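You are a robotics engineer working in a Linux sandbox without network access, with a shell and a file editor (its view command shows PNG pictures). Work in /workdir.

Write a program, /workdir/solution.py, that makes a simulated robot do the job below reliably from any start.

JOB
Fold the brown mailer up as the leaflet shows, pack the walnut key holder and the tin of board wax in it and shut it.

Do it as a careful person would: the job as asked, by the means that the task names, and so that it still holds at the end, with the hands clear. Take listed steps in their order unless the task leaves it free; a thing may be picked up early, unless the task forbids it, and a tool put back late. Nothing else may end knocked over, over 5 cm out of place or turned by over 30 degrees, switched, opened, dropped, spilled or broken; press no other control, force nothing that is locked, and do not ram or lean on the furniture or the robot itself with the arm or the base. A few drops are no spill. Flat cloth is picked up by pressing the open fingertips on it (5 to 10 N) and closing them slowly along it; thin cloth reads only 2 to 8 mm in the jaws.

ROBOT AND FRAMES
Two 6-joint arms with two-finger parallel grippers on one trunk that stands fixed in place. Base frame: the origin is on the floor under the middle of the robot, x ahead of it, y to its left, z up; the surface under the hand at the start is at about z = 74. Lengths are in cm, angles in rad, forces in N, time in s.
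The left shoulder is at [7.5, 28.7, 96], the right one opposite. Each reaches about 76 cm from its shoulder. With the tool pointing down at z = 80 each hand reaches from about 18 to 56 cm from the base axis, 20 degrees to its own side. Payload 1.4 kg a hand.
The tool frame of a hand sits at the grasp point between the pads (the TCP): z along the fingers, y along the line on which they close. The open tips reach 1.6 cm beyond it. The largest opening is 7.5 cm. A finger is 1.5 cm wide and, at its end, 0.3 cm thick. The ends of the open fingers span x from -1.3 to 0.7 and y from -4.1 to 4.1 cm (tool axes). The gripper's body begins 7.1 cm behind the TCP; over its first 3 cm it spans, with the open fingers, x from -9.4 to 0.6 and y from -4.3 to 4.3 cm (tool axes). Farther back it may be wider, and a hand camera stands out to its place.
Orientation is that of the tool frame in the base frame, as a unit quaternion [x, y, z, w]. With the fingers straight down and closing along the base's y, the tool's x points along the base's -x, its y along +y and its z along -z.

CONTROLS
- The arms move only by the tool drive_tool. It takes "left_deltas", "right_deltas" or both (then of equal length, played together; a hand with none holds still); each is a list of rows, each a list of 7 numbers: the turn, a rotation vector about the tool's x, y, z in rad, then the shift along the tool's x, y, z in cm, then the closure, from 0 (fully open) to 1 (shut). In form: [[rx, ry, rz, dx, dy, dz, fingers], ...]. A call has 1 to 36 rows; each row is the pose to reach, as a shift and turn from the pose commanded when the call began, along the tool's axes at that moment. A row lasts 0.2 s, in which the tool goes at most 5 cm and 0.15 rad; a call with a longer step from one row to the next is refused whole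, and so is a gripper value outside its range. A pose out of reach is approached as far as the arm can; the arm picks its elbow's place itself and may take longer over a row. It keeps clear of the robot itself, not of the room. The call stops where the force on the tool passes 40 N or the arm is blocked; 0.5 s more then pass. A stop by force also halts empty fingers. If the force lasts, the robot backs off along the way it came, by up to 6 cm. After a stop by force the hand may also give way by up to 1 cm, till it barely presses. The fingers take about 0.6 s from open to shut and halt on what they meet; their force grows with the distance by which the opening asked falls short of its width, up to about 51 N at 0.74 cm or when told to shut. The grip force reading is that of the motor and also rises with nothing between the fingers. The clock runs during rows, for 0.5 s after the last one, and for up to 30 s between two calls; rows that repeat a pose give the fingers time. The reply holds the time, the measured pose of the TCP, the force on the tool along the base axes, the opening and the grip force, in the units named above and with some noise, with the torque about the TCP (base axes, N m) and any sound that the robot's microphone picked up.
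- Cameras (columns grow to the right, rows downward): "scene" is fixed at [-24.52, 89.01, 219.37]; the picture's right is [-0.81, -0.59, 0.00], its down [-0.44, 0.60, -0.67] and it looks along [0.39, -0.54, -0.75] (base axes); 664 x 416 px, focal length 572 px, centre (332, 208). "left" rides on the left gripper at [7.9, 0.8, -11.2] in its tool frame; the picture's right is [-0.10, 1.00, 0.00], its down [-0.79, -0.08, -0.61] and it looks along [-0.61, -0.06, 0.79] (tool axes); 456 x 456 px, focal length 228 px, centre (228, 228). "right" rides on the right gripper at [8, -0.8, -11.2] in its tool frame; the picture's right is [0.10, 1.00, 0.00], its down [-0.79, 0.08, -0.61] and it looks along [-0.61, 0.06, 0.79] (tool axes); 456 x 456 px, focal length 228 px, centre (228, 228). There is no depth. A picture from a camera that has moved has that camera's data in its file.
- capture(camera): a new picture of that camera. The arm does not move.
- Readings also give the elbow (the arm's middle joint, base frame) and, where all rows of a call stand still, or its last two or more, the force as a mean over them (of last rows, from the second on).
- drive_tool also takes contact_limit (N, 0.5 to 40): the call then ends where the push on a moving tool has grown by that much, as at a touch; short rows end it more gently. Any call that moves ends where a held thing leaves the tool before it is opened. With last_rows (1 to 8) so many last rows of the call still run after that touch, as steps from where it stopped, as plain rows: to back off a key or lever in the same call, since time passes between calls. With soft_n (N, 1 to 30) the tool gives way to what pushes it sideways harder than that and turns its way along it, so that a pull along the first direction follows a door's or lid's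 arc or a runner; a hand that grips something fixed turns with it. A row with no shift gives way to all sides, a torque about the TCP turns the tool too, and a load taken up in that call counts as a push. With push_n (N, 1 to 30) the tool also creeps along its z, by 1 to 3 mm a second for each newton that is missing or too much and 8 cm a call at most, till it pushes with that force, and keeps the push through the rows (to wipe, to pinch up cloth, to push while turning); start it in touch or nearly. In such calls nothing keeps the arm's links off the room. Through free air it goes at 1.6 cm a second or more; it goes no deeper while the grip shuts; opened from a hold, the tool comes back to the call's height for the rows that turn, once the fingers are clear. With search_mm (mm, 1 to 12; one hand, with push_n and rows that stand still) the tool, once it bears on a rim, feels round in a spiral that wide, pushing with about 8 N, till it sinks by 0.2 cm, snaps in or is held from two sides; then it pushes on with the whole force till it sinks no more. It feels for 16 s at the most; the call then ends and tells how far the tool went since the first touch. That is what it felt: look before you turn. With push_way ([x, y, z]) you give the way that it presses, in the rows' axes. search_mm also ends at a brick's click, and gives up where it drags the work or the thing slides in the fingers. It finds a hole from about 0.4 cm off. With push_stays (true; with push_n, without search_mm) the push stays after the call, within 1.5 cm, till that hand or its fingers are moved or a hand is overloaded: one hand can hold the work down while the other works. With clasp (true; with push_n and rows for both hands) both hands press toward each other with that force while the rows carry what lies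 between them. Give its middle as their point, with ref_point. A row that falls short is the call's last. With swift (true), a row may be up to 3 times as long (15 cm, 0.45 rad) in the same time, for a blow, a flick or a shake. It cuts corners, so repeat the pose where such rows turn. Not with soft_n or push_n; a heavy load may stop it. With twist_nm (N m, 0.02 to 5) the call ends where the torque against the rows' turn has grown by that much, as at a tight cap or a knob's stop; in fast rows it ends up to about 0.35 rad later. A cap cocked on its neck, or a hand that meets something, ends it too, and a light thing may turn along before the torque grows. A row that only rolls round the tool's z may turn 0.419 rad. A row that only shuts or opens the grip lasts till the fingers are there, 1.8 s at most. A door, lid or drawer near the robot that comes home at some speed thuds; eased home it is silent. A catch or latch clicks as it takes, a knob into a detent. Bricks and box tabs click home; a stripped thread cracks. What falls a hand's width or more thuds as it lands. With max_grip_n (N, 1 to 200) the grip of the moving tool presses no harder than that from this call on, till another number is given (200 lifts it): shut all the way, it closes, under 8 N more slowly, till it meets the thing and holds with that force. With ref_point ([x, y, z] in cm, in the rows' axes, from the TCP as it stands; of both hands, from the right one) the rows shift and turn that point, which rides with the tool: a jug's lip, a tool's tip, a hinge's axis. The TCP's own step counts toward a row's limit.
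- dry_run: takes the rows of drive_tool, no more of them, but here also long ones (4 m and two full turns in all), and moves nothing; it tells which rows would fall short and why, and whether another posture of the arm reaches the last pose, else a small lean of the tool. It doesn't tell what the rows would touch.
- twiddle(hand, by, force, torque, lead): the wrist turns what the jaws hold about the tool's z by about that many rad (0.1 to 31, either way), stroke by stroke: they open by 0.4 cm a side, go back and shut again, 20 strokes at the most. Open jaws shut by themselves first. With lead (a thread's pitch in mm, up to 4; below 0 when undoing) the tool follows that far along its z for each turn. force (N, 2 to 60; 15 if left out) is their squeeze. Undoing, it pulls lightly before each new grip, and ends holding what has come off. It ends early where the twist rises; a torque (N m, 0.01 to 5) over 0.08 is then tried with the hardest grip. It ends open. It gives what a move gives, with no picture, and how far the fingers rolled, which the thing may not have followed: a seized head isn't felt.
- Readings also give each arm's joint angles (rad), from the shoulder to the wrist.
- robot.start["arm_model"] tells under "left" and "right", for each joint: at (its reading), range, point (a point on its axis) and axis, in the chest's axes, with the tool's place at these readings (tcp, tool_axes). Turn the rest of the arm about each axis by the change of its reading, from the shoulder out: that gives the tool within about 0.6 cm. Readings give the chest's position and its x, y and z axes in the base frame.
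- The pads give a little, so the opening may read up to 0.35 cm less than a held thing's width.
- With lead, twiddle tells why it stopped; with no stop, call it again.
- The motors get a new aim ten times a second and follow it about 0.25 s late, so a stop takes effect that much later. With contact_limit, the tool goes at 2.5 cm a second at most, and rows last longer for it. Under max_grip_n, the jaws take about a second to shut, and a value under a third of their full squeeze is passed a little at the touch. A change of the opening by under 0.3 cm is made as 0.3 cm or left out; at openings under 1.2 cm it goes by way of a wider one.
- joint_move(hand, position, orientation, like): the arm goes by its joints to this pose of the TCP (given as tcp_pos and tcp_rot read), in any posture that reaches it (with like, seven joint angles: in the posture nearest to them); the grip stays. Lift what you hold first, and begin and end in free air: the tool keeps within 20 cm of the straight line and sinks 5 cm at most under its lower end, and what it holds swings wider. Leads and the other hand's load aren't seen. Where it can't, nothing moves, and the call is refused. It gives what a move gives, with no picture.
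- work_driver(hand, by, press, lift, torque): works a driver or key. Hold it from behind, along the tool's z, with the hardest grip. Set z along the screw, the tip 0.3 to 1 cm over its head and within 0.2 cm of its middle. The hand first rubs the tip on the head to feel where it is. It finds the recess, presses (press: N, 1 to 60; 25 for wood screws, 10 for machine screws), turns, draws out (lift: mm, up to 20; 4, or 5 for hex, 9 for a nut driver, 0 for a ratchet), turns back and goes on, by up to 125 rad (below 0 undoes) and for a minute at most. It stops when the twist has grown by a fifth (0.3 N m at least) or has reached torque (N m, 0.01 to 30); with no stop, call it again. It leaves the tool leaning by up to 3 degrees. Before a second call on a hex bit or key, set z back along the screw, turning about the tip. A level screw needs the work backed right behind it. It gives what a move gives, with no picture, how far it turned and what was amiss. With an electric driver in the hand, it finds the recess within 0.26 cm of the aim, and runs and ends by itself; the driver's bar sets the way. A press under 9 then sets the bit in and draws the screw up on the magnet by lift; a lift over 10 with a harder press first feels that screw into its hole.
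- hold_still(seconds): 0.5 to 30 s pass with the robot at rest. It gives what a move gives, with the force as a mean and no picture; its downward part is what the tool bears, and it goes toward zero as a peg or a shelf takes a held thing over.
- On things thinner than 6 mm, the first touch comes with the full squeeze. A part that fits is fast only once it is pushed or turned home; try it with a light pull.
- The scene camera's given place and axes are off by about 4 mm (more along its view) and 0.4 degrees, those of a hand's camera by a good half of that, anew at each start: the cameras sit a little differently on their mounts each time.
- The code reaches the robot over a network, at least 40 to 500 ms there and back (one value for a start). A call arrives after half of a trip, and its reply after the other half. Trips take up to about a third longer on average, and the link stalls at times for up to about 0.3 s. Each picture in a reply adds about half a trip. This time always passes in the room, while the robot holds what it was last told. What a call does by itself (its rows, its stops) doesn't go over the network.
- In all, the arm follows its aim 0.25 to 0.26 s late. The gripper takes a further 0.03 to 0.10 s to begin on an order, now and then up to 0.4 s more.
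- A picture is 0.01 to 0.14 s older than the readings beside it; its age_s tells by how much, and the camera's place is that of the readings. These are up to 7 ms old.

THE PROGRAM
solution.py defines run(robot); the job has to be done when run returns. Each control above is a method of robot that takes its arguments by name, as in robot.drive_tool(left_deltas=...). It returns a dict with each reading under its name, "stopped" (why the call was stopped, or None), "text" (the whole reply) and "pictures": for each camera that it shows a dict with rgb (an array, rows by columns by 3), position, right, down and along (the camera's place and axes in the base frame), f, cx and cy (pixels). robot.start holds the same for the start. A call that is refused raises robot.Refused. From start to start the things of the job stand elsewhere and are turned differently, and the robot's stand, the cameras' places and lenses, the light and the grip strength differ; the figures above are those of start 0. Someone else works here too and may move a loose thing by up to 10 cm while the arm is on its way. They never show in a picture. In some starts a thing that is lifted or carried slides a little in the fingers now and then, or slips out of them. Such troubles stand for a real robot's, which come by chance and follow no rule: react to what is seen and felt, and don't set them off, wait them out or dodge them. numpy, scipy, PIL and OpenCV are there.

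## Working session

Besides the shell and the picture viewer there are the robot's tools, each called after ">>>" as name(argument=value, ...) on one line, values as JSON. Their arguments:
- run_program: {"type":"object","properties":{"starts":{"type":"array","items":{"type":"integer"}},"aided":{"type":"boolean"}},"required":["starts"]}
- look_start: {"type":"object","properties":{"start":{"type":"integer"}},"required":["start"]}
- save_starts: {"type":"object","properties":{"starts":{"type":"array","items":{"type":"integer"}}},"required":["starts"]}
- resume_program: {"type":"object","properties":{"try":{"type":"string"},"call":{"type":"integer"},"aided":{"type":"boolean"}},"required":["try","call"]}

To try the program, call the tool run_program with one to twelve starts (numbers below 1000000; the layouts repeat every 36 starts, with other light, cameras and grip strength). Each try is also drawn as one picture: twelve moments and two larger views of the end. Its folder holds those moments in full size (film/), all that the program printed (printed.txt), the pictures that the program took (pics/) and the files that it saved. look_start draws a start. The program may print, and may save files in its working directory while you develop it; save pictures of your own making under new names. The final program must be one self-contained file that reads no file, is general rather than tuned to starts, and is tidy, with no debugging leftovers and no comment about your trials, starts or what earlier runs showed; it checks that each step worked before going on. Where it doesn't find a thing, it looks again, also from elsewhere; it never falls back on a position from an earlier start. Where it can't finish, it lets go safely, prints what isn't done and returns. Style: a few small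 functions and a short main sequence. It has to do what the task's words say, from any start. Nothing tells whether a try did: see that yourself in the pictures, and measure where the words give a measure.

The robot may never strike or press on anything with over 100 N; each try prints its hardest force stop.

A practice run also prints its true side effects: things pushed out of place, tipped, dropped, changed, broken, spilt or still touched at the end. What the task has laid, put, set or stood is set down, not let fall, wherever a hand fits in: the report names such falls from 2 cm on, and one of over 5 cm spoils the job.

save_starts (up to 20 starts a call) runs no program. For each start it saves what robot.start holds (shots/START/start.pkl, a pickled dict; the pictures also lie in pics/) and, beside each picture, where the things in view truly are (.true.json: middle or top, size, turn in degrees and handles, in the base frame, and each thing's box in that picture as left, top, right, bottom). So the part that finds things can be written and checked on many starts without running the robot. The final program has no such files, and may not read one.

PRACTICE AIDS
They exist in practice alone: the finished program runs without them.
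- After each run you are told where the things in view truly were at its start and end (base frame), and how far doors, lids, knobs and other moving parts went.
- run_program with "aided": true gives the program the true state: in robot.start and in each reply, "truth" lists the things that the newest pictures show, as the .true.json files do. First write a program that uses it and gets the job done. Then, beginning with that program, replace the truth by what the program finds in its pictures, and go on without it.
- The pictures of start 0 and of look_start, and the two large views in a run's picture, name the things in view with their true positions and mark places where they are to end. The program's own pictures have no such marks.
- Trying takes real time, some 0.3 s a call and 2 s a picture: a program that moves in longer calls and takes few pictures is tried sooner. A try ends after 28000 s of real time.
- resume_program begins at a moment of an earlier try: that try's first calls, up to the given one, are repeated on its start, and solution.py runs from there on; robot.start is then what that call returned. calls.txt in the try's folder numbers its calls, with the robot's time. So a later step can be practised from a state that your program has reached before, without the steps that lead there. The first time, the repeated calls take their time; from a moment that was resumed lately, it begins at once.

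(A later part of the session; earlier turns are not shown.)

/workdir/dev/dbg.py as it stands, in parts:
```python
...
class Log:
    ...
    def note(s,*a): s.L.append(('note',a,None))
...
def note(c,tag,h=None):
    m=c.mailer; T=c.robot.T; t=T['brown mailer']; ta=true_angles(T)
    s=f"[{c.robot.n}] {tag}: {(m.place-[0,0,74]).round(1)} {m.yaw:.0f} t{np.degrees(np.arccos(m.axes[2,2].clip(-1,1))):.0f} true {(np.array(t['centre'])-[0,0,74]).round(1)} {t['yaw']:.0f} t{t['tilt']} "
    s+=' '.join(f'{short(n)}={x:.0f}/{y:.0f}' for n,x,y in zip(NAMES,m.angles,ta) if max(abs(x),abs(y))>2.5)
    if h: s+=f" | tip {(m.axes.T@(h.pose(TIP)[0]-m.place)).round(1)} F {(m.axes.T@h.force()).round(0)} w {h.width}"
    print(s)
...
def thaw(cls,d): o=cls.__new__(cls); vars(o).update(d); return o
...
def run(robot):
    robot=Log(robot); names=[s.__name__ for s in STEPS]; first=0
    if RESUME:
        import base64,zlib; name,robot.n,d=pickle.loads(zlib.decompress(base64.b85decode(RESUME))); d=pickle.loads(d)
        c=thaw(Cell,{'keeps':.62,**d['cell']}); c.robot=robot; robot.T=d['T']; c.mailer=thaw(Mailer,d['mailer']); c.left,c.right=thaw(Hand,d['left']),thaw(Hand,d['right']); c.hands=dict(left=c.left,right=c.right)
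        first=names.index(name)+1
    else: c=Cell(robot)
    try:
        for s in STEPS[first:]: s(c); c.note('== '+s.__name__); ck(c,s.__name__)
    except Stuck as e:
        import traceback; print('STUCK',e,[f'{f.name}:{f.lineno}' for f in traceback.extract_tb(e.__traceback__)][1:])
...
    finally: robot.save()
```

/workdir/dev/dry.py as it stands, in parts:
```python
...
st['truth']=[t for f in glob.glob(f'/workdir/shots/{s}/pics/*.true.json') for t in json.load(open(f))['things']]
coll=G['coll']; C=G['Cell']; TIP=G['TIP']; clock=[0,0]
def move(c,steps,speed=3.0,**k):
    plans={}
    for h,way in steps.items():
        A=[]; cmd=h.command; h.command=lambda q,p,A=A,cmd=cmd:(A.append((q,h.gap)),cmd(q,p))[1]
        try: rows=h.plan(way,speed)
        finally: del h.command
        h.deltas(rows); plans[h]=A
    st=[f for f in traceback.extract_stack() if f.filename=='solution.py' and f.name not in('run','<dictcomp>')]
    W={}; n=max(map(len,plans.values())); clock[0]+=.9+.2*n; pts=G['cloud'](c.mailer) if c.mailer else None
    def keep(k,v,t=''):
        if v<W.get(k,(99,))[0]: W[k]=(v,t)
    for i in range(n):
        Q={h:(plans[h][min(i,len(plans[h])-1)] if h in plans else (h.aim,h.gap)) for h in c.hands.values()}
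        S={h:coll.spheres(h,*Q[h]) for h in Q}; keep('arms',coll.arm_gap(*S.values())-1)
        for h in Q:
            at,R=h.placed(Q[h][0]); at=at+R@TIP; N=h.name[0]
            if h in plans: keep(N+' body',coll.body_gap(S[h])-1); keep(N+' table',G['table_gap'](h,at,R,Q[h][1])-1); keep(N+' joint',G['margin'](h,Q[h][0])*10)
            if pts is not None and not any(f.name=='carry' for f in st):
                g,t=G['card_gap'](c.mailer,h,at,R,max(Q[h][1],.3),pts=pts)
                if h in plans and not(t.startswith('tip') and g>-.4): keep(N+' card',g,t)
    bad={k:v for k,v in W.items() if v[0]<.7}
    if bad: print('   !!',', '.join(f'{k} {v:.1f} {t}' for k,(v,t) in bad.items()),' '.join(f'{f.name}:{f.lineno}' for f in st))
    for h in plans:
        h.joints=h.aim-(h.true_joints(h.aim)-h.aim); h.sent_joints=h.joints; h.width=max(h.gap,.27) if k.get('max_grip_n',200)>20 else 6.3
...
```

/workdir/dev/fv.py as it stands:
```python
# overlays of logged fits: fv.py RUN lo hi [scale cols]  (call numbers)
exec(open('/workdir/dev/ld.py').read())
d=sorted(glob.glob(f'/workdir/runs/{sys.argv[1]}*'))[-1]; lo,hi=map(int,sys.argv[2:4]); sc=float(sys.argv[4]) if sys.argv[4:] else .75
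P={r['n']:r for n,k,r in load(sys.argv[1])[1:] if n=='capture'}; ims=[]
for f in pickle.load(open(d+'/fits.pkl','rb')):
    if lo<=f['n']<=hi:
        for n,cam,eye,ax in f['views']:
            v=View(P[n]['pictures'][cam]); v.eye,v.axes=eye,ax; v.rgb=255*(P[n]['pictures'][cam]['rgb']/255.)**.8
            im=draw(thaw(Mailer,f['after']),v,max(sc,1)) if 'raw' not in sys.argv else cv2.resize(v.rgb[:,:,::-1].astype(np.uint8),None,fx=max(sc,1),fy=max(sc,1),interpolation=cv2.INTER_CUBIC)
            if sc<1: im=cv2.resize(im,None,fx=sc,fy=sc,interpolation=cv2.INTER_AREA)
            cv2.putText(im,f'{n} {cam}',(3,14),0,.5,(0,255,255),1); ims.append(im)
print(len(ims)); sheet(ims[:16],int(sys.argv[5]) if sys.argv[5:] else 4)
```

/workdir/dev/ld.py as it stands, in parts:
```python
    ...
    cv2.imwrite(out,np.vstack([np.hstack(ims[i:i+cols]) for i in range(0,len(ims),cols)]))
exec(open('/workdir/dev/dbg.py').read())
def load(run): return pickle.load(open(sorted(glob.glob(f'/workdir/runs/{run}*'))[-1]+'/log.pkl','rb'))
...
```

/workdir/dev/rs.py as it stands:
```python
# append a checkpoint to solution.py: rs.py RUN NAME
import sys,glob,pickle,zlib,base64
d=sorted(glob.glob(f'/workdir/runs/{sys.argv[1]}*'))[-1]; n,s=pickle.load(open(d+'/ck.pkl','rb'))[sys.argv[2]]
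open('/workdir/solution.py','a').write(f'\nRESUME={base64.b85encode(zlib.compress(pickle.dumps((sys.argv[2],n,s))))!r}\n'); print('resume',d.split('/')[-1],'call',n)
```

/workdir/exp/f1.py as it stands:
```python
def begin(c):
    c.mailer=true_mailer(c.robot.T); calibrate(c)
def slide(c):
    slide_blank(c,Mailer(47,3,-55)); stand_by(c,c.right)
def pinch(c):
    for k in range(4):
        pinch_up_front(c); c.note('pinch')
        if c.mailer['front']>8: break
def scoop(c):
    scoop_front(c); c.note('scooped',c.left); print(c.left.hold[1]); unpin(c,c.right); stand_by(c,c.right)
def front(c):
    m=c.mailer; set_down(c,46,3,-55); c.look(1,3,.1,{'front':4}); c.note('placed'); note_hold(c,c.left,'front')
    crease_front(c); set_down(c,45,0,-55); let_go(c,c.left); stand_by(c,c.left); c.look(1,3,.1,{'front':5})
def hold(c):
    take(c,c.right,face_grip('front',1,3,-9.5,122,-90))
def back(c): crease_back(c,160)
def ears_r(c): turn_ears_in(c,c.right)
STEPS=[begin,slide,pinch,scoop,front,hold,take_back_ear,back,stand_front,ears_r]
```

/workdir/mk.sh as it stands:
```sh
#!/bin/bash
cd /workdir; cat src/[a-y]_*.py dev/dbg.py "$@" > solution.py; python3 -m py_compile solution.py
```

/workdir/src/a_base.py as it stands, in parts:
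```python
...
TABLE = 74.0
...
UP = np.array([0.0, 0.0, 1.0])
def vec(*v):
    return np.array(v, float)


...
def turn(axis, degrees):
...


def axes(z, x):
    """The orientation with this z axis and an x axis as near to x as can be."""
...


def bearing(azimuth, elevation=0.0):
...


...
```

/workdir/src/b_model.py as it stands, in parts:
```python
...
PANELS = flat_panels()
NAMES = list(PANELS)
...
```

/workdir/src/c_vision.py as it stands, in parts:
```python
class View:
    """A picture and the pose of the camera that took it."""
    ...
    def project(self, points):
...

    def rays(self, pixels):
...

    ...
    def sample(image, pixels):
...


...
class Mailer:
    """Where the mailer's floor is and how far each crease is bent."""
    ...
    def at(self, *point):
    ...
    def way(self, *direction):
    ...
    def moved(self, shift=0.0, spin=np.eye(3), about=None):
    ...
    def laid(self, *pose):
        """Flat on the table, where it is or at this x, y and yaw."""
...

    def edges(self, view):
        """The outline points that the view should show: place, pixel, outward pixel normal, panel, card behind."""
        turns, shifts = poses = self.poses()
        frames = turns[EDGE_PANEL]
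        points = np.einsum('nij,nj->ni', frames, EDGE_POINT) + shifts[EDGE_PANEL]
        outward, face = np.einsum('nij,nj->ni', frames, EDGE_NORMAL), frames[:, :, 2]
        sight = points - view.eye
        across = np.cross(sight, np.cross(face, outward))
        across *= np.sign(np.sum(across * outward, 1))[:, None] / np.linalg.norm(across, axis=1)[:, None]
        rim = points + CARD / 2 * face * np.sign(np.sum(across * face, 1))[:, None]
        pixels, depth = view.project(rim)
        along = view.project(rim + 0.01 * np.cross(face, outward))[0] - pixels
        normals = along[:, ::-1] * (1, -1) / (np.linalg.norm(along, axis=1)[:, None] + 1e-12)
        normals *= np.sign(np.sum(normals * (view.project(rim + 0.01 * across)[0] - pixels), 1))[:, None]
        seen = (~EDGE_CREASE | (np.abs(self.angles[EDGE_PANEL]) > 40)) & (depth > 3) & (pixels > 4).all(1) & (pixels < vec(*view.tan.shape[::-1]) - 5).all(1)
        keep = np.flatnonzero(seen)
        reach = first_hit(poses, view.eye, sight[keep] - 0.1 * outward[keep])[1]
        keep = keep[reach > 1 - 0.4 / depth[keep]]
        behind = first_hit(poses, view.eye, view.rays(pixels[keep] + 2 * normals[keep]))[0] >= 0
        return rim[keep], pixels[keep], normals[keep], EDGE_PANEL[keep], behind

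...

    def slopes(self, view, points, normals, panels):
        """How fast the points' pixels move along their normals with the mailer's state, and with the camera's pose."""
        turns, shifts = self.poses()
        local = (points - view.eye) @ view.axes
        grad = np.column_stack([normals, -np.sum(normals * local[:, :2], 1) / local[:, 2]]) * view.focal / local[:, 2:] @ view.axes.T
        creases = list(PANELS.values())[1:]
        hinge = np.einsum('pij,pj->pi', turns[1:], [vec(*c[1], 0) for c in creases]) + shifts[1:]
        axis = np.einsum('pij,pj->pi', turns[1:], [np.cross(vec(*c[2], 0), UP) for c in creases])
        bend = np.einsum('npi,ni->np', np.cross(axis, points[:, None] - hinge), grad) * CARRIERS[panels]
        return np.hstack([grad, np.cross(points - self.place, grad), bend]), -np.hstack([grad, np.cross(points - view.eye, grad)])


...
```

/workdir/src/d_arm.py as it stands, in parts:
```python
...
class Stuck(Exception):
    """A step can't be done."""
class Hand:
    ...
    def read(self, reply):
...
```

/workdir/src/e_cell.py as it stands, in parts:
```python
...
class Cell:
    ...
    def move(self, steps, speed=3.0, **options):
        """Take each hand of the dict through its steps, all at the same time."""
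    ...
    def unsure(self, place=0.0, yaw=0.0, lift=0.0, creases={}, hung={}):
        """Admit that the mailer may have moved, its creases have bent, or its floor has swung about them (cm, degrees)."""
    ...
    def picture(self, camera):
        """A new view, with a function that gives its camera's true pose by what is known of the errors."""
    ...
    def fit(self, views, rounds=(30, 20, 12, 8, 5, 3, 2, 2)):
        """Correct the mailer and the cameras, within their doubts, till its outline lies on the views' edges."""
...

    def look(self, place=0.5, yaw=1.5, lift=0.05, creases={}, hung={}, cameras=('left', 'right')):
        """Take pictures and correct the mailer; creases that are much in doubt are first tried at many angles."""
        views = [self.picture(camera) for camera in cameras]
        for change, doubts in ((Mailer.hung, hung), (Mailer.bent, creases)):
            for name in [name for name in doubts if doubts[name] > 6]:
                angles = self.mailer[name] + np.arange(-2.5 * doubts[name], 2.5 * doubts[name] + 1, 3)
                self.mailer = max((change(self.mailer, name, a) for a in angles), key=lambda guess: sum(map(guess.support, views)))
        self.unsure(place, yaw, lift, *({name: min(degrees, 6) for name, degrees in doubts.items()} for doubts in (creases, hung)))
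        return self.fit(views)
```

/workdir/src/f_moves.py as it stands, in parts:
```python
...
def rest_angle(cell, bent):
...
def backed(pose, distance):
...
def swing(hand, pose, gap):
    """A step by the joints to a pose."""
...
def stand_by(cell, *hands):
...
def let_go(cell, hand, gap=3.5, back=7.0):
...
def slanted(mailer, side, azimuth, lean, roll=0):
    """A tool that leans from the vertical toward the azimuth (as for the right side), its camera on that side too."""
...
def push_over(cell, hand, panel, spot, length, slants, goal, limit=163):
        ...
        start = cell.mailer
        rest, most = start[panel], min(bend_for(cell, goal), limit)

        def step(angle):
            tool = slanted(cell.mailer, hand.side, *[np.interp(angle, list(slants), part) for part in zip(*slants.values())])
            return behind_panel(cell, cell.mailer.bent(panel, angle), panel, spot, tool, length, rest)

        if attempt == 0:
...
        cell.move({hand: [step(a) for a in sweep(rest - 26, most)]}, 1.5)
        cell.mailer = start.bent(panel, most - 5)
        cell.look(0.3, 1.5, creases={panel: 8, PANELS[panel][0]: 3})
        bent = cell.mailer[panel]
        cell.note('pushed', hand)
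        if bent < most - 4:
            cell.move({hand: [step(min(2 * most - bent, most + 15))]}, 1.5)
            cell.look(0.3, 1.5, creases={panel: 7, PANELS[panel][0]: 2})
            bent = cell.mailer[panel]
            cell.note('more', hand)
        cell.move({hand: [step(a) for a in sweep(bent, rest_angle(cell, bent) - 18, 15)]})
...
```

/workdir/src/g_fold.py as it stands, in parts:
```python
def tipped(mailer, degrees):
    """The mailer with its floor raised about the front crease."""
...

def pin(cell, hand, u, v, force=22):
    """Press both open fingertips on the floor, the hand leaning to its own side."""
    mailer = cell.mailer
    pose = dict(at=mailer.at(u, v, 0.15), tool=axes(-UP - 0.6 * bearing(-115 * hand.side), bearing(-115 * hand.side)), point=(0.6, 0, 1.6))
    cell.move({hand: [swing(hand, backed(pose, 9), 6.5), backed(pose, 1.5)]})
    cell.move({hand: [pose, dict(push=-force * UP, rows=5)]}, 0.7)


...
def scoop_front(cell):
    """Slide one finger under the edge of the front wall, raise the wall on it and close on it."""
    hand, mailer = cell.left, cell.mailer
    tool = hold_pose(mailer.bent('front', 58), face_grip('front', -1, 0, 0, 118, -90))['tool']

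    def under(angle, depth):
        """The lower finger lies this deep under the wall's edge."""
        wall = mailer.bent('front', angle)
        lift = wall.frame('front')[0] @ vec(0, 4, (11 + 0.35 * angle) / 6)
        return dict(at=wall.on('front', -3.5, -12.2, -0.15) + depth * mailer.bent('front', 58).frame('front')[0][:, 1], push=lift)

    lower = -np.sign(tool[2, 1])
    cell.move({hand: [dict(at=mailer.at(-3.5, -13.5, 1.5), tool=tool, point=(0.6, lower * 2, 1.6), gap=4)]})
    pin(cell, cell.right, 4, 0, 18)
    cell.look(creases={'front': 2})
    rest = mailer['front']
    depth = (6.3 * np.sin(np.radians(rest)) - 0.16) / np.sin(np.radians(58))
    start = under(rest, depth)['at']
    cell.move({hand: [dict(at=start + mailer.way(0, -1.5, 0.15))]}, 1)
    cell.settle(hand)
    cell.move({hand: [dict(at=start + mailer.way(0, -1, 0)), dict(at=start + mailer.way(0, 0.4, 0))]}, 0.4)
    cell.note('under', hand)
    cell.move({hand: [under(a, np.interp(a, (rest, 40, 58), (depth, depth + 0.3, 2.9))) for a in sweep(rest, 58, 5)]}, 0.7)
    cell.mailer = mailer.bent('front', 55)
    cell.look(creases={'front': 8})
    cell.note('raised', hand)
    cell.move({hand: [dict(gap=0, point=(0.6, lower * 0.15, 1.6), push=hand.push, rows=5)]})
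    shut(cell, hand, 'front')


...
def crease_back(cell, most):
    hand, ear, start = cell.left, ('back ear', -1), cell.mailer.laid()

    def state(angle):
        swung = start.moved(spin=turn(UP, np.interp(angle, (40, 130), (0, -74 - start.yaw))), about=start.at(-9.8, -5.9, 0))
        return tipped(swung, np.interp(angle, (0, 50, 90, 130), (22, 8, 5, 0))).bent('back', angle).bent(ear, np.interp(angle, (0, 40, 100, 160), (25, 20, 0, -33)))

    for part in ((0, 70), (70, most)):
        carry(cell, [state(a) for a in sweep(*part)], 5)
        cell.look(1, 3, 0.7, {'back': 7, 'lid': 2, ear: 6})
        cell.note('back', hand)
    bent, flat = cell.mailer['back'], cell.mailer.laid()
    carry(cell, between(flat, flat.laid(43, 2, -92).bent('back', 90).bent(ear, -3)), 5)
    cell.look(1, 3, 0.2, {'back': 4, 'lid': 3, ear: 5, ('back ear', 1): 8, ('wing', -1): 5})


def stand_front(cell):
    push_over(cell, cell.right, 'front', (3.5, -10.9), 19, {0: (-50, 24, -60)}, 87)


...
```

>>> resume_program(try="047_start9", call=88, aided=true)

```text
start 9: the program ran to its end; ended at 217 s after 54 calls; force stops 0; side effects: order box left back ear is still touched; order box left dust is still touched; picture: runs/048_start9/film.png
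truly, at the start (base frame, cm): brown mailer middle [44.8, 1.3, 74.1], turned -76.0 degrees; walnut key holder middle [42.8, 35.0, 74.9], turned 156.0 degrees; brown mailer inside top [45.2, 1.4, 74.3], turned -76.0 degrees; tin of board wax middle [42.3, -29.7, 74.9], turned 151.0 degrees; brown mailer left front ear middle [33.3, 10.9, 74.1], turned to -0.0 degrees (shut 90.0, open 0.0); brown mailer right front ear middle [39.1, -12.6, 74.1], turned to -0.0 degrees (shut 90.0, open 0.0); brown mailer left outer wall middle [41.7, 13.9, 74.1], turned to -0.0 degrees (shut 90.0, open 0.0); brown mailer left wall top middle [40.9, 17.3, 74.1], turned to 0.0 degrees (shut 90.0, open 0.0); brown mailer left inner wall middle [40.1, 20.6, 74.1], turned to 0.0 degrees (shut 90.0, open 0.0); brown mailer front wall middle [36.1, -0.9, 74.1], turned to 0.0 degrees (shut 90.0, open 0.0); brown mailer right outer wall middle [48.0, -11.3, 74.1], turned to -0.0 degrees (shut 90.0, open 0.0); brown mailer right wall top middle [48.8, -14.7, 74.1], turned to 0.0 degrees (shut 90.0, open 0.0); brown mailer left back ear middle [50.6, 15.2, 74.1], turned to 0.0 degrees (shut 90.0, open 0.0); brown mailer right inner wall middle [49.6, -18.1, 74.1], turned to 0.0 degrees (shut 90.0, open 0.0); brown mailer back wall middle [53.6, 3.5, 74.1], turned to -0.0 degrees (shut 90.0, open 0.0); brown mailer right back ear middle [56.4, -8.3, 74.1], turned to 0.0 degrees (shut 90.0, open 0.0)
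truly, at the end (base frame, cm): brown mailer middle [46.8, 0.2, 74.5], turned -71.0 degrees; walnut key holder middle [42.8, 35.0, 74.9], turned 156.0 degrees; brown mailer inside top [47.2, 0.3, 74.7], turned -71.0 degrees; tin of board wax middle [42.3, -29.7, 74.9], turned 151.0 degrees; brown mailer left back ear middle [49.6, 13.8, 77.0], turned to -22.4 degrees (shut 90.0, open 0.0); brown mailer left lid wing middle [50.1, 13.4, 86.1], turned to -11.8 degrees (shut 90.0, open 0.0); brown mailer left outer wall middle [42.6, 12.5, 74.1], turned to 2.2 degrees (shut 90.0, open 0.0); brown mailer right front ear middle [43.8, -13.5, 77.7], turned to -2.9 degrees (shut 90.0, open 0.0); brown mailer left wall top middle [41.5, 15.8, 74.2], turned to 0.7 degrees (shut 90.0, open 0.0); brown mailer left inner wall middle [40.4, 19.0, 74.2], turned to -0.0 degrees (shut 90.0, open 0.0); brown mailer back wall middle [52.5, 2.2, 77.7], turned to 87.0 degrees (shut 90.0, open 0.0); brown mailer left front ear middle [36.0, 9.4, 76.8], turned to -1.5 degrees (shut 90.0, open 0.0); brown mailer right wall top middle [52.2, -15.4, 75.2], turned to 0.0 degrees (shut 90.0, open 0.0); brown mailer right outer wall middle [51.0, -12.1, 75.0], turned to -0.1 degrees (shut 90.0, open 0.0); brown mailer lid middle [53.2, 2.8, 86.5], turned to -3.1 degrees (shut 90.0, open 0.0); brown mailer right inner wall middle [53.3, -18.7, 75.3], turned to 0.0 degrees (shut 90.0, open 0.0)
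truly, parts that move: brown mailer left front ear turns from 90 (shut) to 0 (open) degrees: -0 at the start, -5.7 to -0 on the way, -1.5 at the end; brown mailer right front ear turns from 90 (shut) to 0 (open) degrees: -0 at the start, -5.7 to -0 on the way, -2.9 at the end; brown mailer left outer wall turns from 90 (shut) to 0 (open) degrees: -0 at the start, -0 to 3.7 on the way, 2.2 at the end; brown mailer left wall top turns from 90 (shut) to 0 (open) degrees: 0 at the start, 0 to 0.7 on the way, 0.7 at the end; brown mailer left inner wall turns from 90 (shut) to 0 (open) degrees: 0 at the start, 0 to 0 on the way, -0 at the end; brown mailer front wall turns from 90 (shut) to 0 (open) degrees: 0 at the start, 0 to 91.1 on the way, 65.6 at the end; brown mailer right outer wall turns from 90 (shut) to 0 (open) degrees: -0 at the start, -0.1 to 0.6 on the way, -0.1 at the end; brown mailer right wall top turns from 90 (shut) to 0 (open) degrees: 0 at the start, 0 to 0 on the way, 0 at the end
 back=86/87 Rfe=-0/-4 Rbe=-5/-10 Lfe=-0/-4 Lbe=-7/-20 Lo=0/3 Lw=0/-11 | tip [ 4.5 -2.6  1. ] F [-1.  2. -4.] w 0.0
[104] rest: [42.2  1.   0.6] -90 t2 true [44.6  0.2  0.7] -80 t3 front=91/66 back=86/87 Rfe=-0/-4 Rbe=-5/-10 Lfe=-0/-4 Lbe=-7/-14 Lo=0/3 Lw=-0/-6
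[105] == stand_front: [42.2  1.   0.6] -90 t2 true [44.6  0.2  0.7] -80 t3 front=91/66 back=86/87 Rfe=-0/-4 Rbe=-5/-10 Lfe=-0/-4 Lbe=-7/-14 Lo=0/3 Lw=-0/-6
[109] pushed: [42.4  1.   0.6] -89 t2 true [44.7  0.4  0.7] -80 t3 front=91/66 back=86/87 lid=0/-3 Rfe=-0/-4 Rbe=163/-10 Lfe=-0/-4 Lbe=-7/-15 Lo=0/3 Lw=-0/-6 | tip [5.5 3.8 4. ] F [-2.  2. -4.] w 0.0
[112] rest: [42.6  1.   0.6] -88 t2 true [44.7  0.4  0.7] -80 t3 front=91/66 back=85/87 lid=0/-3 Rfe=-0/-4 Rbe=88/-10 Lfe=-0/-4 Lbe=-7/-15 Lo=0/3 Lw=-0/-6
[117] pushed: [42.7  0.9  0.5] -87 t2 true [45.6  0.2  0.6] -75 t3 front=92/86 back=85/87 lid=0/-3 Rfe=122/-3 Rbe=87/-10 Lfe=-0/-3 Lbe=-7/-18 Lo=0/3 Lw=-0/-9 | tip [ 5.3 -4.3  2.7] F [-1. -0. -0.] w 0.0
[120] more: [42.7  0.8  0.5] -87 t2 true [45.6  0.2  0.7] -75 t3 front=92/76 back=85/86 lid=0/-3 Rfe=105/-3 Rbe=87/-10 Lbe=-7/-18 Lw=-0/-8 | tip [ 4.8 -5.6  2.5] F [-0.  0.  0.] w 0.0
[123] rest: [42.9  0.7  0.5] -87 t2 true [46.9  0.   0.5] -70 t2 front=92/66 back=85/87 lid=0/-3 Rfe=68/-3 Rbe=88/-10 Lbe=-8/-23 Lw=-0/-13
[126] pushed: [43.   0.7  0.5] -86 t2 true [46.3  0.2  0.6] -73 t2 front=92/89 back=85/87 lid=0/-3 Rfe=96/-3 Rbe=88/-10 Lfe=-0/-3 Lbe=-8/-20 Lw=-0/-10 | tip [ 7.2 -2.5  2.8] F [-0. -0.  0.] w 0.0
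[129] more: [43.   0.7  0.5] -86 t2 true [46.3  0.2  0.6] -73 t2 front=92/86 back=85/87 lid=0/-3 Rfe=91/-3 Rbe=88/-10 Lfe=-0/-3 Lbe=-7/-20 Lw=-0/-10 | tip [ 6.3 -3.1  2.8] F [-0. -0.  0.] w 0.0
[132] rest: [43.1  0.7  0.5] -85 t2 true [46.7  0.1  0.5] -72 t2 front=93/65 back=85/87 lid=0/-3 Rfe=68/-3 Rbe=88/-10 Lbe=-7/-22 Lw=-0/-12
[135] pushed: [43.2  0.7  0.4] -86 t2 true [46.5  0.2  0.6] -73 t2 front=92/91 back=85/87 lid=0/-3 Rfe=92/-3 Rbe=88/-10 Lfe=-0/-3 Lbe=-8/-21 Lw=-0/-11 | tip [ 7.6 -2.2  2.5] F [-2.  0. -2.] w 0.0
[138] more: [43.2  0.7  0.4] -86 t2 true [46.5  0.2  0.6] -73 t2 front=92/88 back=85/87 lid=0/-3 Rfe=93/-3 Rbe=88/-10 Lfe=-0/-3 Lbe=-8/-21 Lw=-0/-10 | tip [ 6.5 -2.7  2.7] F [-1.  0. -1.] w 0.0
[141] rest: [43.2  0.7  0.4] -86 t2 true [46.8  0.2  0.5] -71 t2 front=92/66 back=85/87 lid=0/-3 Rfe=65/-3 Rbe=88/-10 Lbe=-8/-22 Lw=-0/-12
[142] == ears_r: [43.2  0.7  0.4] -86 t2 true [46.8  0.2  0.5] -71 t2 front=92/66 back=85/87 lid=0/-3 Rfe=65/-3 Rbe=88/-10 Lbe=-8/-22 Lw=-0/-12
```

```bash
cd /workdir; head -7 runs/048_start9/printed.txt | cut -c1-230; python3 dev/fv.py 048 96 104 .75 3
```

```text
[91] back: [42.6  1.9  0.3] -57 t1 true [42.9  1.8  0.2] -57 t0 front=63/62 back=76/74 Rfe=-0/-4 Lfe=-0/-6 Lbe=11/11 Lw=0/4 | tip [-13.1   6.1   3.4] F [ 4.  0. -8.] w 0.2
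[94] back: [41.1 -1.6  0.7] -77 t3 true [41.4 -3.1  0.9] -78 t7 front=63/61 back=152/148 Rfe=-0/-4 Rbe=-0/-25 Lfe=-0/-6 Lbe=-30/-25 Lw=0/-11 | tip [-11.4   3.4   3.8] F [-2.  0. -6.] w 0.31
[97] == back: [42.   1.4  0.6] -91 t2 true [42.3  0.7  0.8] -91 t4 front=62/61 back=86/88 Rfe=-0/-4 Rbe=-5/-25 Lfe=-0/-3 Lbe=-7/-5 Lo=0/4
[101] pushed: [42.2  1.3  0.6] -90 t2 true [45.7 -0.2  0.6] -74 t3 front=161/88 back=86/87 Rfe=-0/-4 Rbe=-5/-10 Lfe=-0/-4 Lbe=-7/-20 Lo=0/3 Lw=0/-11 | tip [ 4.5 -2.6  1. ] F [-1.  2. -4.] w 0.0
[104] rest: [42.2  1.   0.6] -90 t2 true [44.6  0.2  0.7] -80 t3 front=91/66 back=86/87 Rfe=-0/-4 Rbe=-5/-10 Lfe=-0/-4 Lbe=-7/-14 Lo=0/3 Lw=-0/-6
[105] == stand_front: [42.2  1.   0.6] -90 t2 true [44.6  0.2  0.7] -80 t3 front=91/66 back=86/87 Rfe=-0/-4 Rbe=-5/-10 Lfe=-0/-4 Lbe=-7/-14 Lo=0/3 Lw=-0/-6
[109] pushed: [42.4  1.   0.6] -89 t2 true [44.7  0.4  0.7] -80 t3 front=91/66 back=86/87 lid=0/-3 Rfe=-0/-4 Rbe=163/-10 Lfe=-0/-4 Lbe=-7/-15 Lo=0/3 Lw=-0/-6 | tip [5.5 3.8 4. ] F [-2.  2. -4.] w 0.0
6
```

View /workdir/view/a.png

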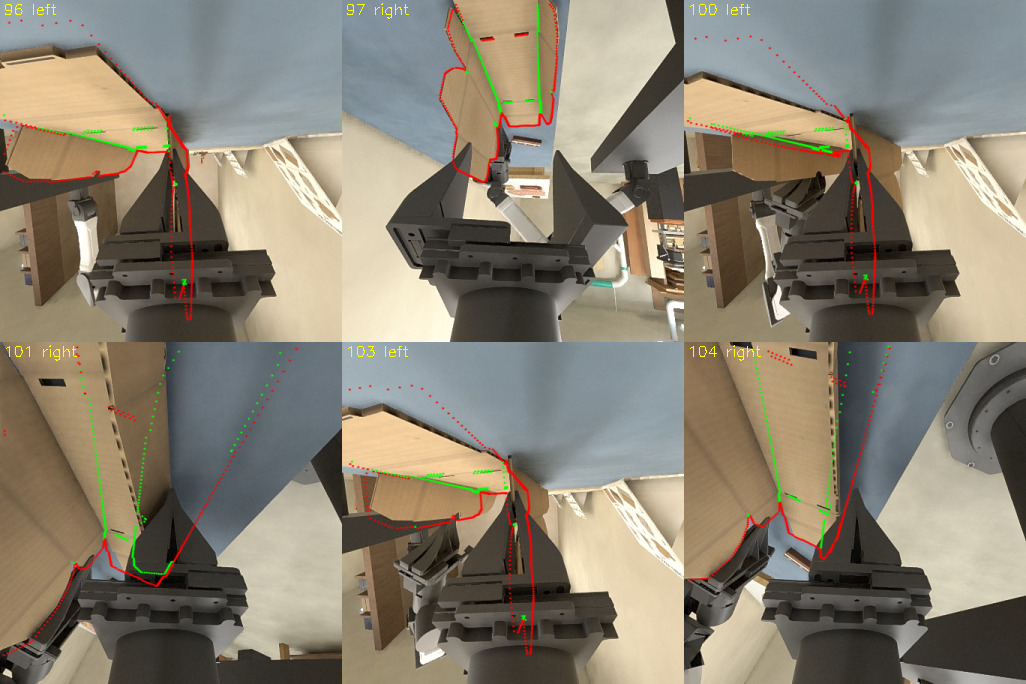

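```bash
cd /workdir; python3 - <<'E'
p='src/c_vision.py'; s=open(p).read()
s=s.replace("def edges(self, view):","def edges(self, view, margin=-4):")
s=s.replace("(pixels > 4).all(1) & (pixels < vec(*view.tan.shape[::-1]) - 5).all(1)","(pixels > -margin).all(1) & (pixels < vec(*view.tan.shape[::-1]) - 1 + margin).all(1)")
s=s.replace('''    def slopes(self, view''','''    def flanks(self, view, width, margin=-4):
        """Points just inside and just outside of the mailer's silhouette."""
        points, pixels, normals, _, behind = self.edges(view, margin)
        depth = view.project(points)[1][:, None]
        return [(view.eye + depth * view.rays(pixels + side * normals * np.maximum(width * view.focal / depth, 2.5)))[~behind] for side in (-1, 1)]

    def agreement(self, view):
        """How many points of the silhouette the view bears out, and how many it contradicts."""
        inner, outer = self.flanks(view, 0.25)
        if not len(inner):
            return vec(0, 0)
        inside, outside = (view.sample(view.tan, view.project(points)[0][None])[0] for points in (inner, outer))
        x, y, _ = (view.eye + (outer - view.eye) * (TABLE - view.eye[2]) / np.minimum(outer[:, 2:] - view.eye[2], -0.01)).T
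        return vec(np.sum((inside > 0.7) & (outside < 0.33)), np.sum((inside < 0.33) | ((outside > 0.8) & (np.abs(x - 58) < 24) & (np.abs(y) < 52))))

    def sought(self, views, reach, spin, step):
        """The mailer, shifted and turned on the table to where the views show its silhouette."""
        offsets = np.arange(-reach, reach + step, step)
        shifts = np.stack(np.meshgrid(offsets, offsets, 0), -1).reshape(-1, 1, 3)
        spins, flanks, scores = np.arange(-spin, spin + 1, 3 * step), [self.flanks(view, 0.8 * step, 400) for view in views], []
        for degrees in spins:
            scores.append(np.zeros(len(shifts)))
            for view, sides in zip(views, flanks):
                if len(sides[0]) > 3:
                    inside, outside = (view.sample(view.tan, view.project((points[::3] - self.place) @ turn(UP, -degrees) + self.place + shifts)[0]) for points in sides)
                    scores[-1] += np.sum((inside > 0.7) & (outside < 0.33), 1) - np.sum(inside < 0.33, 1)
        best = np.unravel_index(np.argmax(scores), np.shape(scores))
        return self.moved(shifts[best[1], 0], turn(UP, spins[best[0]]))

    def slopes(self, view''')
open(p,'w').write(s)
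p='src/e_cell.py'; s=open(p).read()
s=s[:s.index('    def look(self')]+'''    def match(self, views, place, yaw, lift, creases, hung):
        """Fit the mailer to the views, trying very doubtful creases at many angles first; undone unless they agree."""
        before = self.mailer.moved(), self.doubt.copy(), self.scene_errors.copy(), self.left.errors, self.right.errors
        for change, doubts in ((Mailer.hung, hung), (Mailer.bent, creases)):
            for name in [name for name in doubts if doubts[name] > 6]:
                angles = self.mailer[name] + np.arange(-2.5 * doubts[name], 2.5 * doubts[name] + 1, 3)
                self.mailer = max((change(self.mailer, name, a) for a in angles), key=lambda guess: sum(map(guess.support, views)))
        self.unsure(place, yaw, lift, *({name: min(degrees, 6) for name, degrees in doubts.items()} for doubts in (creases, hung)))
        self.fit(views)
        agreed, denied = self.verdict = sum(map(self.mailer.agreement, views))
        if agreed > 15 + 3 * denied:
            return True
        self.mailer, self.doubt, self.scene_errors, self.left.errors, self.right.errors = before
        return False

    def look(self, place=0.5, yaw=1.5, lift=0.05, creases={}, hung={}):
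        """Find the mailer in new pictures: near where it should be, else farther off, with the scene camera too."""
        views = [self.picture(camera) for camera in self.hands]
        if self.match(views, place, yaw, lift, creases, hung):
            return
        views.append(self.picture('scene'))
        expected, bent = self.mailer, {name: 4 for name in NAMES[1:]}
        for reach, spin in ((0, 0), (4, 18), (12, 45)):
            self.mailer = expected.sought(views, reach, spin, 1)
            if self.match(views, 1, 3, max(lift, 0.3), {**bent, **creases}, hung):
                return
        self.mailer = expected
        raise Stuck('the mailer is not where it should be')
'''
open(p,'w').write(s)
p='dev/dbg.py'; s=open(p).read()
s=s.replace("""{t['yaw']:.0f} t{t['tilt']} \"""","""{t['yaw']:.0f} t{t['tilt']} q{getattr(c,'verdict',vec(0,0)).astype(int)} \"""")
s=s.replace("if max(abs(x),abs(y))>2.5)","if abs(x-y)>4 or abs(y)>15)")
s=s.replace("        if 'DRY' not in globals(): c.look(); c.note('end')","        if 'DRY' not in globals(): [c.picture(n) for n in('left','right','scene')]; c.note('end')")
open(p,'w').write(s)
E
cat > dev/rp.py <<'E'
# replay logged fits through the current look(): rp.py RUN lo hi
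exec(open('/workdir/dev/ld.py').read())
d=sorted(glob.glob(f'/workdir/runs/{sys.argv[1]}*'))[-1]; lo,hi=map(int,sys.argv[2:4])
P={r['n']:r for n,k,r in load(sys.argv[1])[1:] if n=='capture'}
for f in pickle.load(open(d+'/fits.pkl','rb')):
    if lo<=f['n']<=hi:
        V=[]
        for n,cam,eye,ax in f['views']:
            v=View(P[n]['pictures'][cam]); v.eye,v.axes=eye,ax; V.append(v)
        m=thaw(Mailer,f['after']); t=f['T']['brown mailer']; t0=time.time()
        s=m.sought(V,4,18,1) if 'seek' in sys.argv else m
        print(f['n'],[m.agreement(v).astype(int).tolist() for v in V],m.place[:2],round(m.yaw),'true',t['centre'][:2],t['yaw'],'sought',s.place[:2],round(s.yaw),'%.1f'%(time.time()-t0))
E
python3 dev/rp.py 048 88 112 seek; python3 dev/rp.py 047 0 130 | cut -d' ' -f1-5 | tr '\n' ';'; python3 dev/rp.py 045 0 130 | cut -d' ' -f1-5| tr '\n' ';'; python3 dev/rp.py 043 0 130 | cut -d' ' -f1-5| tr '\n' ';'
```

```text
91 [[103, 2], [218, 15]] [42.56  1.87] -57 true [42.9, 1.8] -57.0 sought [42.56  1.87] -57 0.0
94 [[87, 64], [72, 17]] [41.05 -1.63] -77 true [41.4, -3.1] -78.0 sought [41.05 -2.63] -77 0.0
97 [[44, 71], [175, 48]] [42.03  1.39] -91 true [42.3, 0.7] -91.0 sought [42.03  1.39] -91 0.0
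101 [[14, 120], [10, 93]] [42.16  1.26] -90 true [45.7, -0.2] -74.0 sought [46.16 -1.74] -72 0.0
104 [[12, 123], [36, 92]] [42.24  0.98] -90 true [44.6, 0.2] -80.0 sought [45.24 -0.02] -81 0.0
109 [[14, 127], [30, 95]] [42.41  1.  ] -89 true [44.7, 0.4] -80.0 sought [44.41 -1.  ] -80 0.0
112 [[14, 123], [12, 107]] [42.6   1.01] -88 true [44.7, 0.4] -80.0 sought [44.6   3.01] -79 0.0
72 [[174, 29], [46, 14]];75 [[161, 31], [11, 9]];78 [[63, 74], [11, 13]];83 [[88, 32], [23, 7]];88 [[120, 17], [251, 45]];91 [[103, 2], [236, 12]];94 [[50, 10], [190, 31]];97 [[122, 12], [125, 29]];100 [[113, 20], [85, 17]];104 [[72, 2], [170, 14]];108 [[43, 25], [155, 11]];111 [[130, 16], [74, 18]];115 [[54, 39], [183, 20]];119 [[40, 53], [169, 4]];122 [[131, 17], [79, 15]];130 [[35, 64], [190, 16]];37 [[135, 10], [158, 31]];44 [[169, 24], [162, 28]];48 [[76, 63], [127, 58]];53 [[176, 21], [284, 31]];56 [[20, 40], [264, 5]];62 [[243, 14], [307, 3]];65 [[237, 10], [120, 21]];69 [[218, 12], [102, 28]];72 [[69, 160], [16, 25]];75 [[51, 148], [16, 24]];80 [[39, 107], [14, 26]];3 [[365, 2], [319, 1]];6 [[314, 3], [303, 3]];9 [[257, 4], [257, 5]];12 [[271, 0], [248, 0]];18 [[202, 21], [224, 28]];22 [[98, 22], [239, 4]];32 [[97, 14], [245, 5]];37 [[141, 8], [160, 37]];43 [[137, 25], [8, 210]];
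```

```bash
cd /workdir; python3 - <<'E'
p='src/e_cell.py'; s=open(p).read()
s=s[:s.index('    def match(self')]+'''    def match(self, views, place, yaw, lift, creases, hung):
        """Fit the mailer to the views, trying very doubtful creases at many angles first; how well it then agrees."""
        for change, doubts in ((Mailer.hung, hung), (Mailer.bent, creases)):
            for name in [name for name in doubts if doubts[name] > 6]:
                angles = self.mailer[name] + np.arange(-2.5 * doubts[name], 2.5 * doubts[name] + 1, 3)
                self.mailer = max((change(self.mailer, name, a) for a in angles), key=lambda guess: sum(map(guess.support, views)))
        self.unsure(place, yaw, lift, *({name: min(degrees, 6) for name, degrees in doubts.items()} for doubts in (creases, hung)))
        self.fit(views)
        agreed, denied = self.verdict = sum(map(self.mailer.agreement, views))
        return agreed / (agreed + denied + 8)

    def belief(self):
        return self.mailer.moved(), self.doubt.copy(), self.scene_errors.copy(), self.left.errors, self.right.errors

    def believe(self, belief):
        self.mailer, self.doubt, self.scene_errors, self.left.errors, self.right.errors = copy.deepcopy(belief)

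    def look(self, place=0.5, yaw=1.5, lift=0.05, creases={}, hung={}):
        """Find the mailer in new pictures: near where it should be, else farther off, with the scene camera too."""
        views, expected, tried = [self.picture(camera) for camera in self.hands], self.belief(), []
        if self.match(views, place, yaw, lift, creases, hung) > 0.72:
            return
        views.append(self.picture('scene'))
        for reach, spin in ((0, 0), (4, 18), (12, 45)):
            self.believe(expected)
            self.mailer = self.mailer.sought(views, reach, spin, 1)
            tried.append((self.match(views, 1, 3, max(lift, 0.3), {**dict.fromkeys(NAMES[1:], 3), **creases}, hung), self.belief()))
            if tried[-1][0] > 0.72:
                return
        share, best = max(tried, key=lambda one: one[0])
        self.believe(best if share > 0.5 else expected)
        if share <= 0.5:
            raise Stuck('the mailer is not where it should be')
'''
open(p,'w').write(s)
p='src/g_fold.py'; s=open(p).read()
s=s.replace('''def pin(cell, hand, u, v, force=22):
    """Press both open fingertips on the floor, the hand leaning to its own side."""
    mailer = cell.mailer
    pose = dict(at=mailer.at(u, v, 0.15), tool=axes(-UP - 0.6 * bearing(-115 * hand.side), bearing(-115 * hand.side)), point=(0.6, 0, 1.6))
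    cell.move({hand: [swing(hand, backed(pose, 9), 6.5), backed(pose, 1.5)]})''','''def pin(cell, hand, u, v, azimuth, gap):
    """Press both open fingertips on the floor, the hand leaning to its own side."""
    pose, force = dict(at=cell.mailer.at(u, v, 0.15), tool=slanted(cell.mailer, hand.side, azimuth, 31), point=(0.6, 0, 1.6)), 18
    cell.move({hand: [swing(hand, backed(pose, 11), gap), backed(pose, 1.5)]})''')
s=s.replace("pin(cell, cell.right, 4, 0, 18)","pin(cell, cell.right, 4, 0, -55, 6.5)")
s=s.replace("""flat.laid(43, 2, -92).bent('back', 90).bent(ear, -3)), 5)
    cell.look(1, 3, 0.2, {'back': 4, 'lid': 3, ear: 5, ('back ear', 1): 8, ('wing', -1): 5})""","""flat.laid(43, 2, -90).bent('back', rest_angle(cell, bent)).bent(ear, -10)))
    let_go(cell, hand)
    stand_by(cell, hand)
    cell.look(1, 3, 0.2, {'back': 7, 'lid': 3, ear: 7, ('back ear', 1): 7, ('wing', -1): 5})""")
s=s.replace("""def stand_front(cell):
""","""def stand_front(cell):
    pin(cell, cell.left, -4, 2.2, -15, 3.6)
""")
open(p,'w').write(s)
p='src/f_moves.py'; s=open(p).read()
s=s.replace("""        cell.mailer = start.bent(panel, most - 5)
        cell.look(0.3, 1.5, creases={panel: 8, PANELS[panel][0]: 3})""","""        cell.mailer = start.bent(panel, most - 15)
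        cell.look(0.3, 1.5, creases={panel: 12, PANELS[panel][0]: 4})""")
open(p,'w').write(s)
E
./mk.sh exp/f1.py;  python3 dev/rs.py 047 take_back_ear; python3 dev/dry.py 9 | cut -c1-150 | grep "!!"
```

```text
resume 047_start9 call 88
   !! l table 0.1  back:1051 crease_back:955 carry:746
   !! l table 0.1 , l card -0.7 fing:Lw back:1051 crease_back:956 let_go:753
   !! l card -1.0 fing:lid stand_front:962 pin:866
   !! l card -1.2 fing:lid stand_front:962 pin:867
   !! arms 0.5  stand_front:963 push_over:799
   !! arms -0.2 , r card -0.5 tip:front stand_front:963 push_over:805
   !! arms 0.5 , r card -0.4 tip:front stand_front:963 push_over:799
   !! arms -0.2 , r card -0.5 tip:front stand_front:963 push_over:805
   !! arms 0.5 , r card -0.4 tip:front stand_front:963 push_over:799
   !! arms -0.2 , r card -0.5 tip:front stand_front:963 push_over:805
   !! r card -1.3 palm:tuck ears_r:1052 turn_ears_in:968 push_over:798
   !! arms 0.5 , r card -1.2 fing:Rw ears_r:1052 turn_ears_in:968 push_over:799
   !! arms -0.8 , r card -0.5 tip:Rbe ears_r:1052 turn_ears_in:968 push_over:805
   !! arms 0.5 , r card -0.4 tip:Rbe ears_r:1052 turn_ears_in:968 push_over:799
   !! arms -0.8 , r card -0.5 tip:Rbe ears_r:1052 turn_ears_in:968 push_over:805
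   !! arms 0.5 , r card -0.4 tip:Rbe ears_r:1052 turn_ears_in:968 push_over:799
   !! arms -0.8 , r card -0.5 tip:Rbe ears_r:1052 turn_ears_in:968 push_over:805
   !! r card -0.4 tip:Rfe ears_r:1052 turn_ears_in:969 push_over:799
   !! r card -0.5 tip:Rfe ears_r:1052 turn_ears_in:969 push_over:805
   !! r card -0.4 tip:Rfe ears_r:1052 turn_ears_in:969 push_over:809
   !! r card -0.5 tip:Rfe ears_r:1052 turn_ears_in:969 push_over:799
   !! r card -0.5 tip:Rfe ears_r:1052 turn_ears_in:969 push_over:805
   !! r card -0.4 tip:Rfe ears_r:1052 turn_ears_in:969 push_over:809
   !! r card -0.5 tip:Rfe ears_r:1052 turn_ears_in:969 push_over:799
   !! r card -0.5 tip:Rfe ears_r:1052 turn_ears_in:969 push_over:805
   !! r card -0.4 tip:Rfe ears_r:1052 turn_ears_in:969 push_over:809
```

```bash
cd /workdir; python3 - <<'E'
p='src/g_fold.py'; s=open(p).read()
s=s.replace("pin(cell, cell.left, -4, 2.2, -15, 3.6)","pin(cell, cell.left, -6.5, 1.6, 0, 40, 0)").replace("def pin(cell, hand, u, v, azimuth, gap)","def pin(cell, hand, u, v, azimuth, lean, gap)").replace("azimuth, 31)","azimuth, lean)").replace("-55, 6.5)","-55, 31, 6.5)")
s=s.replace("flat.laid(43, 2, -90).bent('back', rest_angle(cell, bent))","tipped(flat.laid(43, 2, -90), 2).bent('back', rest_angle(cell, bent))")
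open(p,'w').write(s)
p='dev/dry.py'; s=open(p).read()
s=s.replace("g>-.4)","g>-.7)").replace("    if bad: print(","    key=tuple(f.lineno for f in st)\n    if bad and key not in seen: seen.add(key); print(").replace("clock=[0,0]","clock=[0,0]; seen=set()")
open(p,'w').write(s)
E
./mk.sh exp/f1.py;  python3 dev/rs.py 047 take_back_ear; python3 dev/dry.py 9 | cut -c1-150 | grep "!!\|STUCK"
```

```text
resume 047_start9 call 88
   !! l table 0.7  back:1051 crease_back:955 carry:746
   !! l table 0.7 , l card -0.7 fing:Lw back:1051 crease_back:956 let_go:753
   !! l card 0.0 palm:Lw stand_front:962 pin:866
   !! l card 0.0 palm:Lw stand_front:962 pin:867
   !! arms -0.8  stand_front:963 push_over:799
   !! arms 0.3  stand_front:963 push_over:805
   !! arms -0.9  stand_front:963 push_over:809
   !! r card -1.2 palm:tuck ears_r:1052 turn_ears_in:968 push_over:798
   !! r card -1.2 fing:Rw ears_r:1052 turn_ears_in:968 push_over:799
   !! r card -0.1 fing:Rfe ears_r:1052 turn_ears_in:969 push_over:799
```

```bash
cd /workdir; python3 - <<'E'
p='src/f_moves.py'; s=open(p).read()
s=s.replace("""            cell.move({hand: [swing(hand, backed(step(rest - 26), 5), 0), step(rest - 26)]})""","""            near = backed(step(rest - 26), 3)
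            cell.move({hand: [swing(hand, dict(near, at=near['at'] + start.way(7 * hand.side, -3, 4)), 0), near, step(rest - 26)]})""")
open(p,'w').write(s)
p='src/g_fold.py'; s=open(p).read()
s=s.replace("'front', (3.5, -10.9)","'front', (6, -10.9)").replace("-6.5, 1.6, 0, 40, 0","-6.5, 1.2, -4, 40, 0")
open(p,'w').write(s)
E
./mk.sh exp/f1.py;  python3 dev/rs.py 047 take_back_ear; python3 dev/dry.py 9 | cut -c1-150 | grep "!!\|STUCK"
```

```text
resume 047_start9 call 88
   !! l table 0.7  back:1052 crease_back:956 carry:746
   !! l table 0.7 , l card -0.7 fing:Lw back:1052 crease_back:957 let_go:753
   !! l card 0.5 palm:lid stand_front:963 pin:867
   !! l card 0.5 palm:lid stand_front:963 pin:868
   !! arms 0.4  stand_front:964 push_over:800
   !! arms 0.4  stand_front:964 push_over:810
   !! r card 0.6 palm:Rw ears_r:1053 turn_ears_in:969 push_over:799
   !! r card -1.2 fing:Rw ears_r:1053 turn_ears_in:969 push_over:800
   !! r card -0.1 fing:Rfe ears_r:1053 turn_ears_in:970 push_over:800
```

>>> resume_program(try="047_start9", call=88, aided=true)

```text
start 9: the program ran to its end; ended at 157 s after 11 calls; force stops 0; side effects: order box left back ear is still touched; order box left dust is still touched; picture: runs/049_start9/film.png
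truly, at the start (base frame, cm): brown mailer middle [44.8, 1.3, 74.1], turned -76.0 degrees; walnut key holder middle [42.8, 35.0, 74.9], turned 156.0 degrees; brown mailer inside top [45.2, 1.4, 74.3], turned -76.0 degrees; tin of board wax middle [42.3, -29.7, 74.9], turned 151.0 degrees; brown mailer left front ear middle [33.3, 10.9, 74.1], turned to -0.0 degrees (shut 90.0, open 0.0); brown mailer right front ear middle [39.1, -12.6, 74.1], turned to -0.0 degrees (shut 90.0, open 0.0); brown mailer left outer wall middle [41.7, 13.9, 74.1], turned to -0.0 degrees (shut 90.0, open 0.0); brown mailer left wall top middle [40.9, 17.3, 74.1], turned to 0.0 degrees (shut 90.0, open 0.0); brown mailer left inner wall middle [40.1, 20.6, 74.1], turned to 0.0 degrees (shut 90.0, open 0.0); brown mailer front wall middle [36.1, -0.9, 74.1], turned to 0.0 degrees (shut 90.0, open 0.0); brown mailer right outer wall middle [48.0, -11.3, 74.1], turned to -0.0 degrees (shut 90.0, open 0.0); brown mailer right wall top middle [48.8, -14.7, 74.1], turned to 0.0 degrees (shut 90.0, open 0.0); brown mailer left back ear middle [50.6, 15.2, 74.1], turned to 0.0 degrees (shut 90.0, open 0.0); brown mailer right inner wall middle [49.6, -18.1, 74.1], turned to 0.0 degrees (shut 90.0, open 0.0); brown mailer back wall middle [53.6, 3.5, 74.1], turned to -0.0 degrees (shut 90.0, open 0.0); brown mailer right back ear middle [56.4, -8.3, 74.1], turned to 0.0 degrees (shut 90.0, open 0.0)
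truly, at the end (base frame, cm): brown mailer middle [43.1, 2.0, 74.5], turned -91.0 degrees; walnut key holder middle [42.8, 35.0, 74.9], turned 156.0 degrees; brown mailer inside top [43.5, 2.0, 74.7], turned -91.0 degrees; tin of board wax middle [42.3, -29.7, 74.9], turned 151.0 degrees; brown mailer left back ear middle [49.9, 14.1, 77.0], turned to -8.6 degrees (shut 90.0, open 0.0); brown mailer left outer wall middle [43.3, 15.0, 74.2], turned to 2.0 degrees (shut 90.0, open 0.0); brown mailer left lid wing middle [50.6, 13.3, 86.1], turned to -2.0 degrees (shut 90.0, open 0.0); brown mailer left wall top middle [43.4, 18.5, 74.2], turned to 0.1 degrees (shut 90.0, open 0.0); brown mailer left inner wall middle [43.5, 21.9, 74.2], turned to 0.0 degrees (shut 90.0, open 0.0); brown mailer back wall middle [49.3, 2.0, 77.7], turned to 84.4 degrees (shut 90.0, open 0.0); brown mailer left front ear middle [35.7, 14.4, 76.6], turned to -5.4 degrees (shut 90.0, open 0.0); brown mailer lid middle [50.3, 2.3, 86.5], turned to -1.5 degrees (shut 90.0, open 0.0); brown mailer front wall middle [35.7, 2.3, 77.3], turned to 61.4 degrees (shut 90.0, open 0.0); brown mailer right lid wing middle [50.1, -8.7, 86.9], turned to 0.1 degrees (shut 90.0, open 0.0); brown mailer tuck flap middle [51.4, 2.6, 94.9], turned to 0.3 degrees (shut 90.0, open 0.0); brown mailer right front ear middle [35.3, -9.8, 77.5], turned to -3.7 degrees (shut 90.0, open 0.0)
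truly, parts that move: brown mailer left front ear turns from 90 (shut) to 0 (open) degrees: -0 at the start, -5.7 to -0 on the way, -5.4 at the end; brown mailer right front ear turns from 90 (shut) to 0 (open) degrees: -0 at the start, -3.7 to -0 on the way, -3.7 at the end; brown mailer left outer wall turns from 90 (shut) to 0 (open) degrees: -0 at the start, -0 to 2 on the way, 2 at the end; brown mailer left wall top turns from 90 (shut) to 0 (open) degrees: 0 at the start, 0 to 0.1 on the way, 0.1 at the end; brown mailer left inner wall turns from 90 (shut) to 0 (open) degrees: 0 at the start, 0 to 0 on the way, 0 at the end; brown mailer front wall turns from 90 (shut) to 0 (open) degrees: 0 at the start, 0 to 61.7 on the way, 61.4 at the end; brown mailer right outer wall turns from 90 (shut) to 0 (open) degrees: -0 at the start, -0 to -0 on the way, -0 at the end; brown mailer right wall top turns from 90 (shut) to 0 (open) degrees: 0 at the start, 0 to 0 on the way, 0 at the end
[91] back: [42.6  1.9  0.3] -57 t1 true [42.9  1.8  0.2] -57 t0 q[320  16] front=63/62 back=76/74 Lfe=-0/-6 | tip [-13.1   6.1   3.4] F [ 3.  0. -8.] w 0.2
[95] back: [41.1 -1.9  0.5] -77 t5 true [41.4 -3.1  0.9] -78 t7 q[298  96] front=62/62 back=150/148 Rfe=1/-4 Rbe=-1/-26 Lfe=-0/-6 Lbe=-30/-25 Lw=0/-11 | tip [-11.6   3.6   3.9] F [-3. -0. -6.] w 0.31
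STUCK the left hand does not reach [51.3 21.  81.3] [-0.06  1.22  0.75  1.6   0.66 -1.96] ['back:1052', 'crease_back:957', 'let_go:753', 'move:531', 'plan:482']
[99] end: [43.   2.   0.4] -90 t2 true [43.1  2.   0.5] -91 t2 q[298  96] front=62/61 back=82/84 Rfe=1/-4 Rbe=-1/-26 Lfe=-0/-5
```

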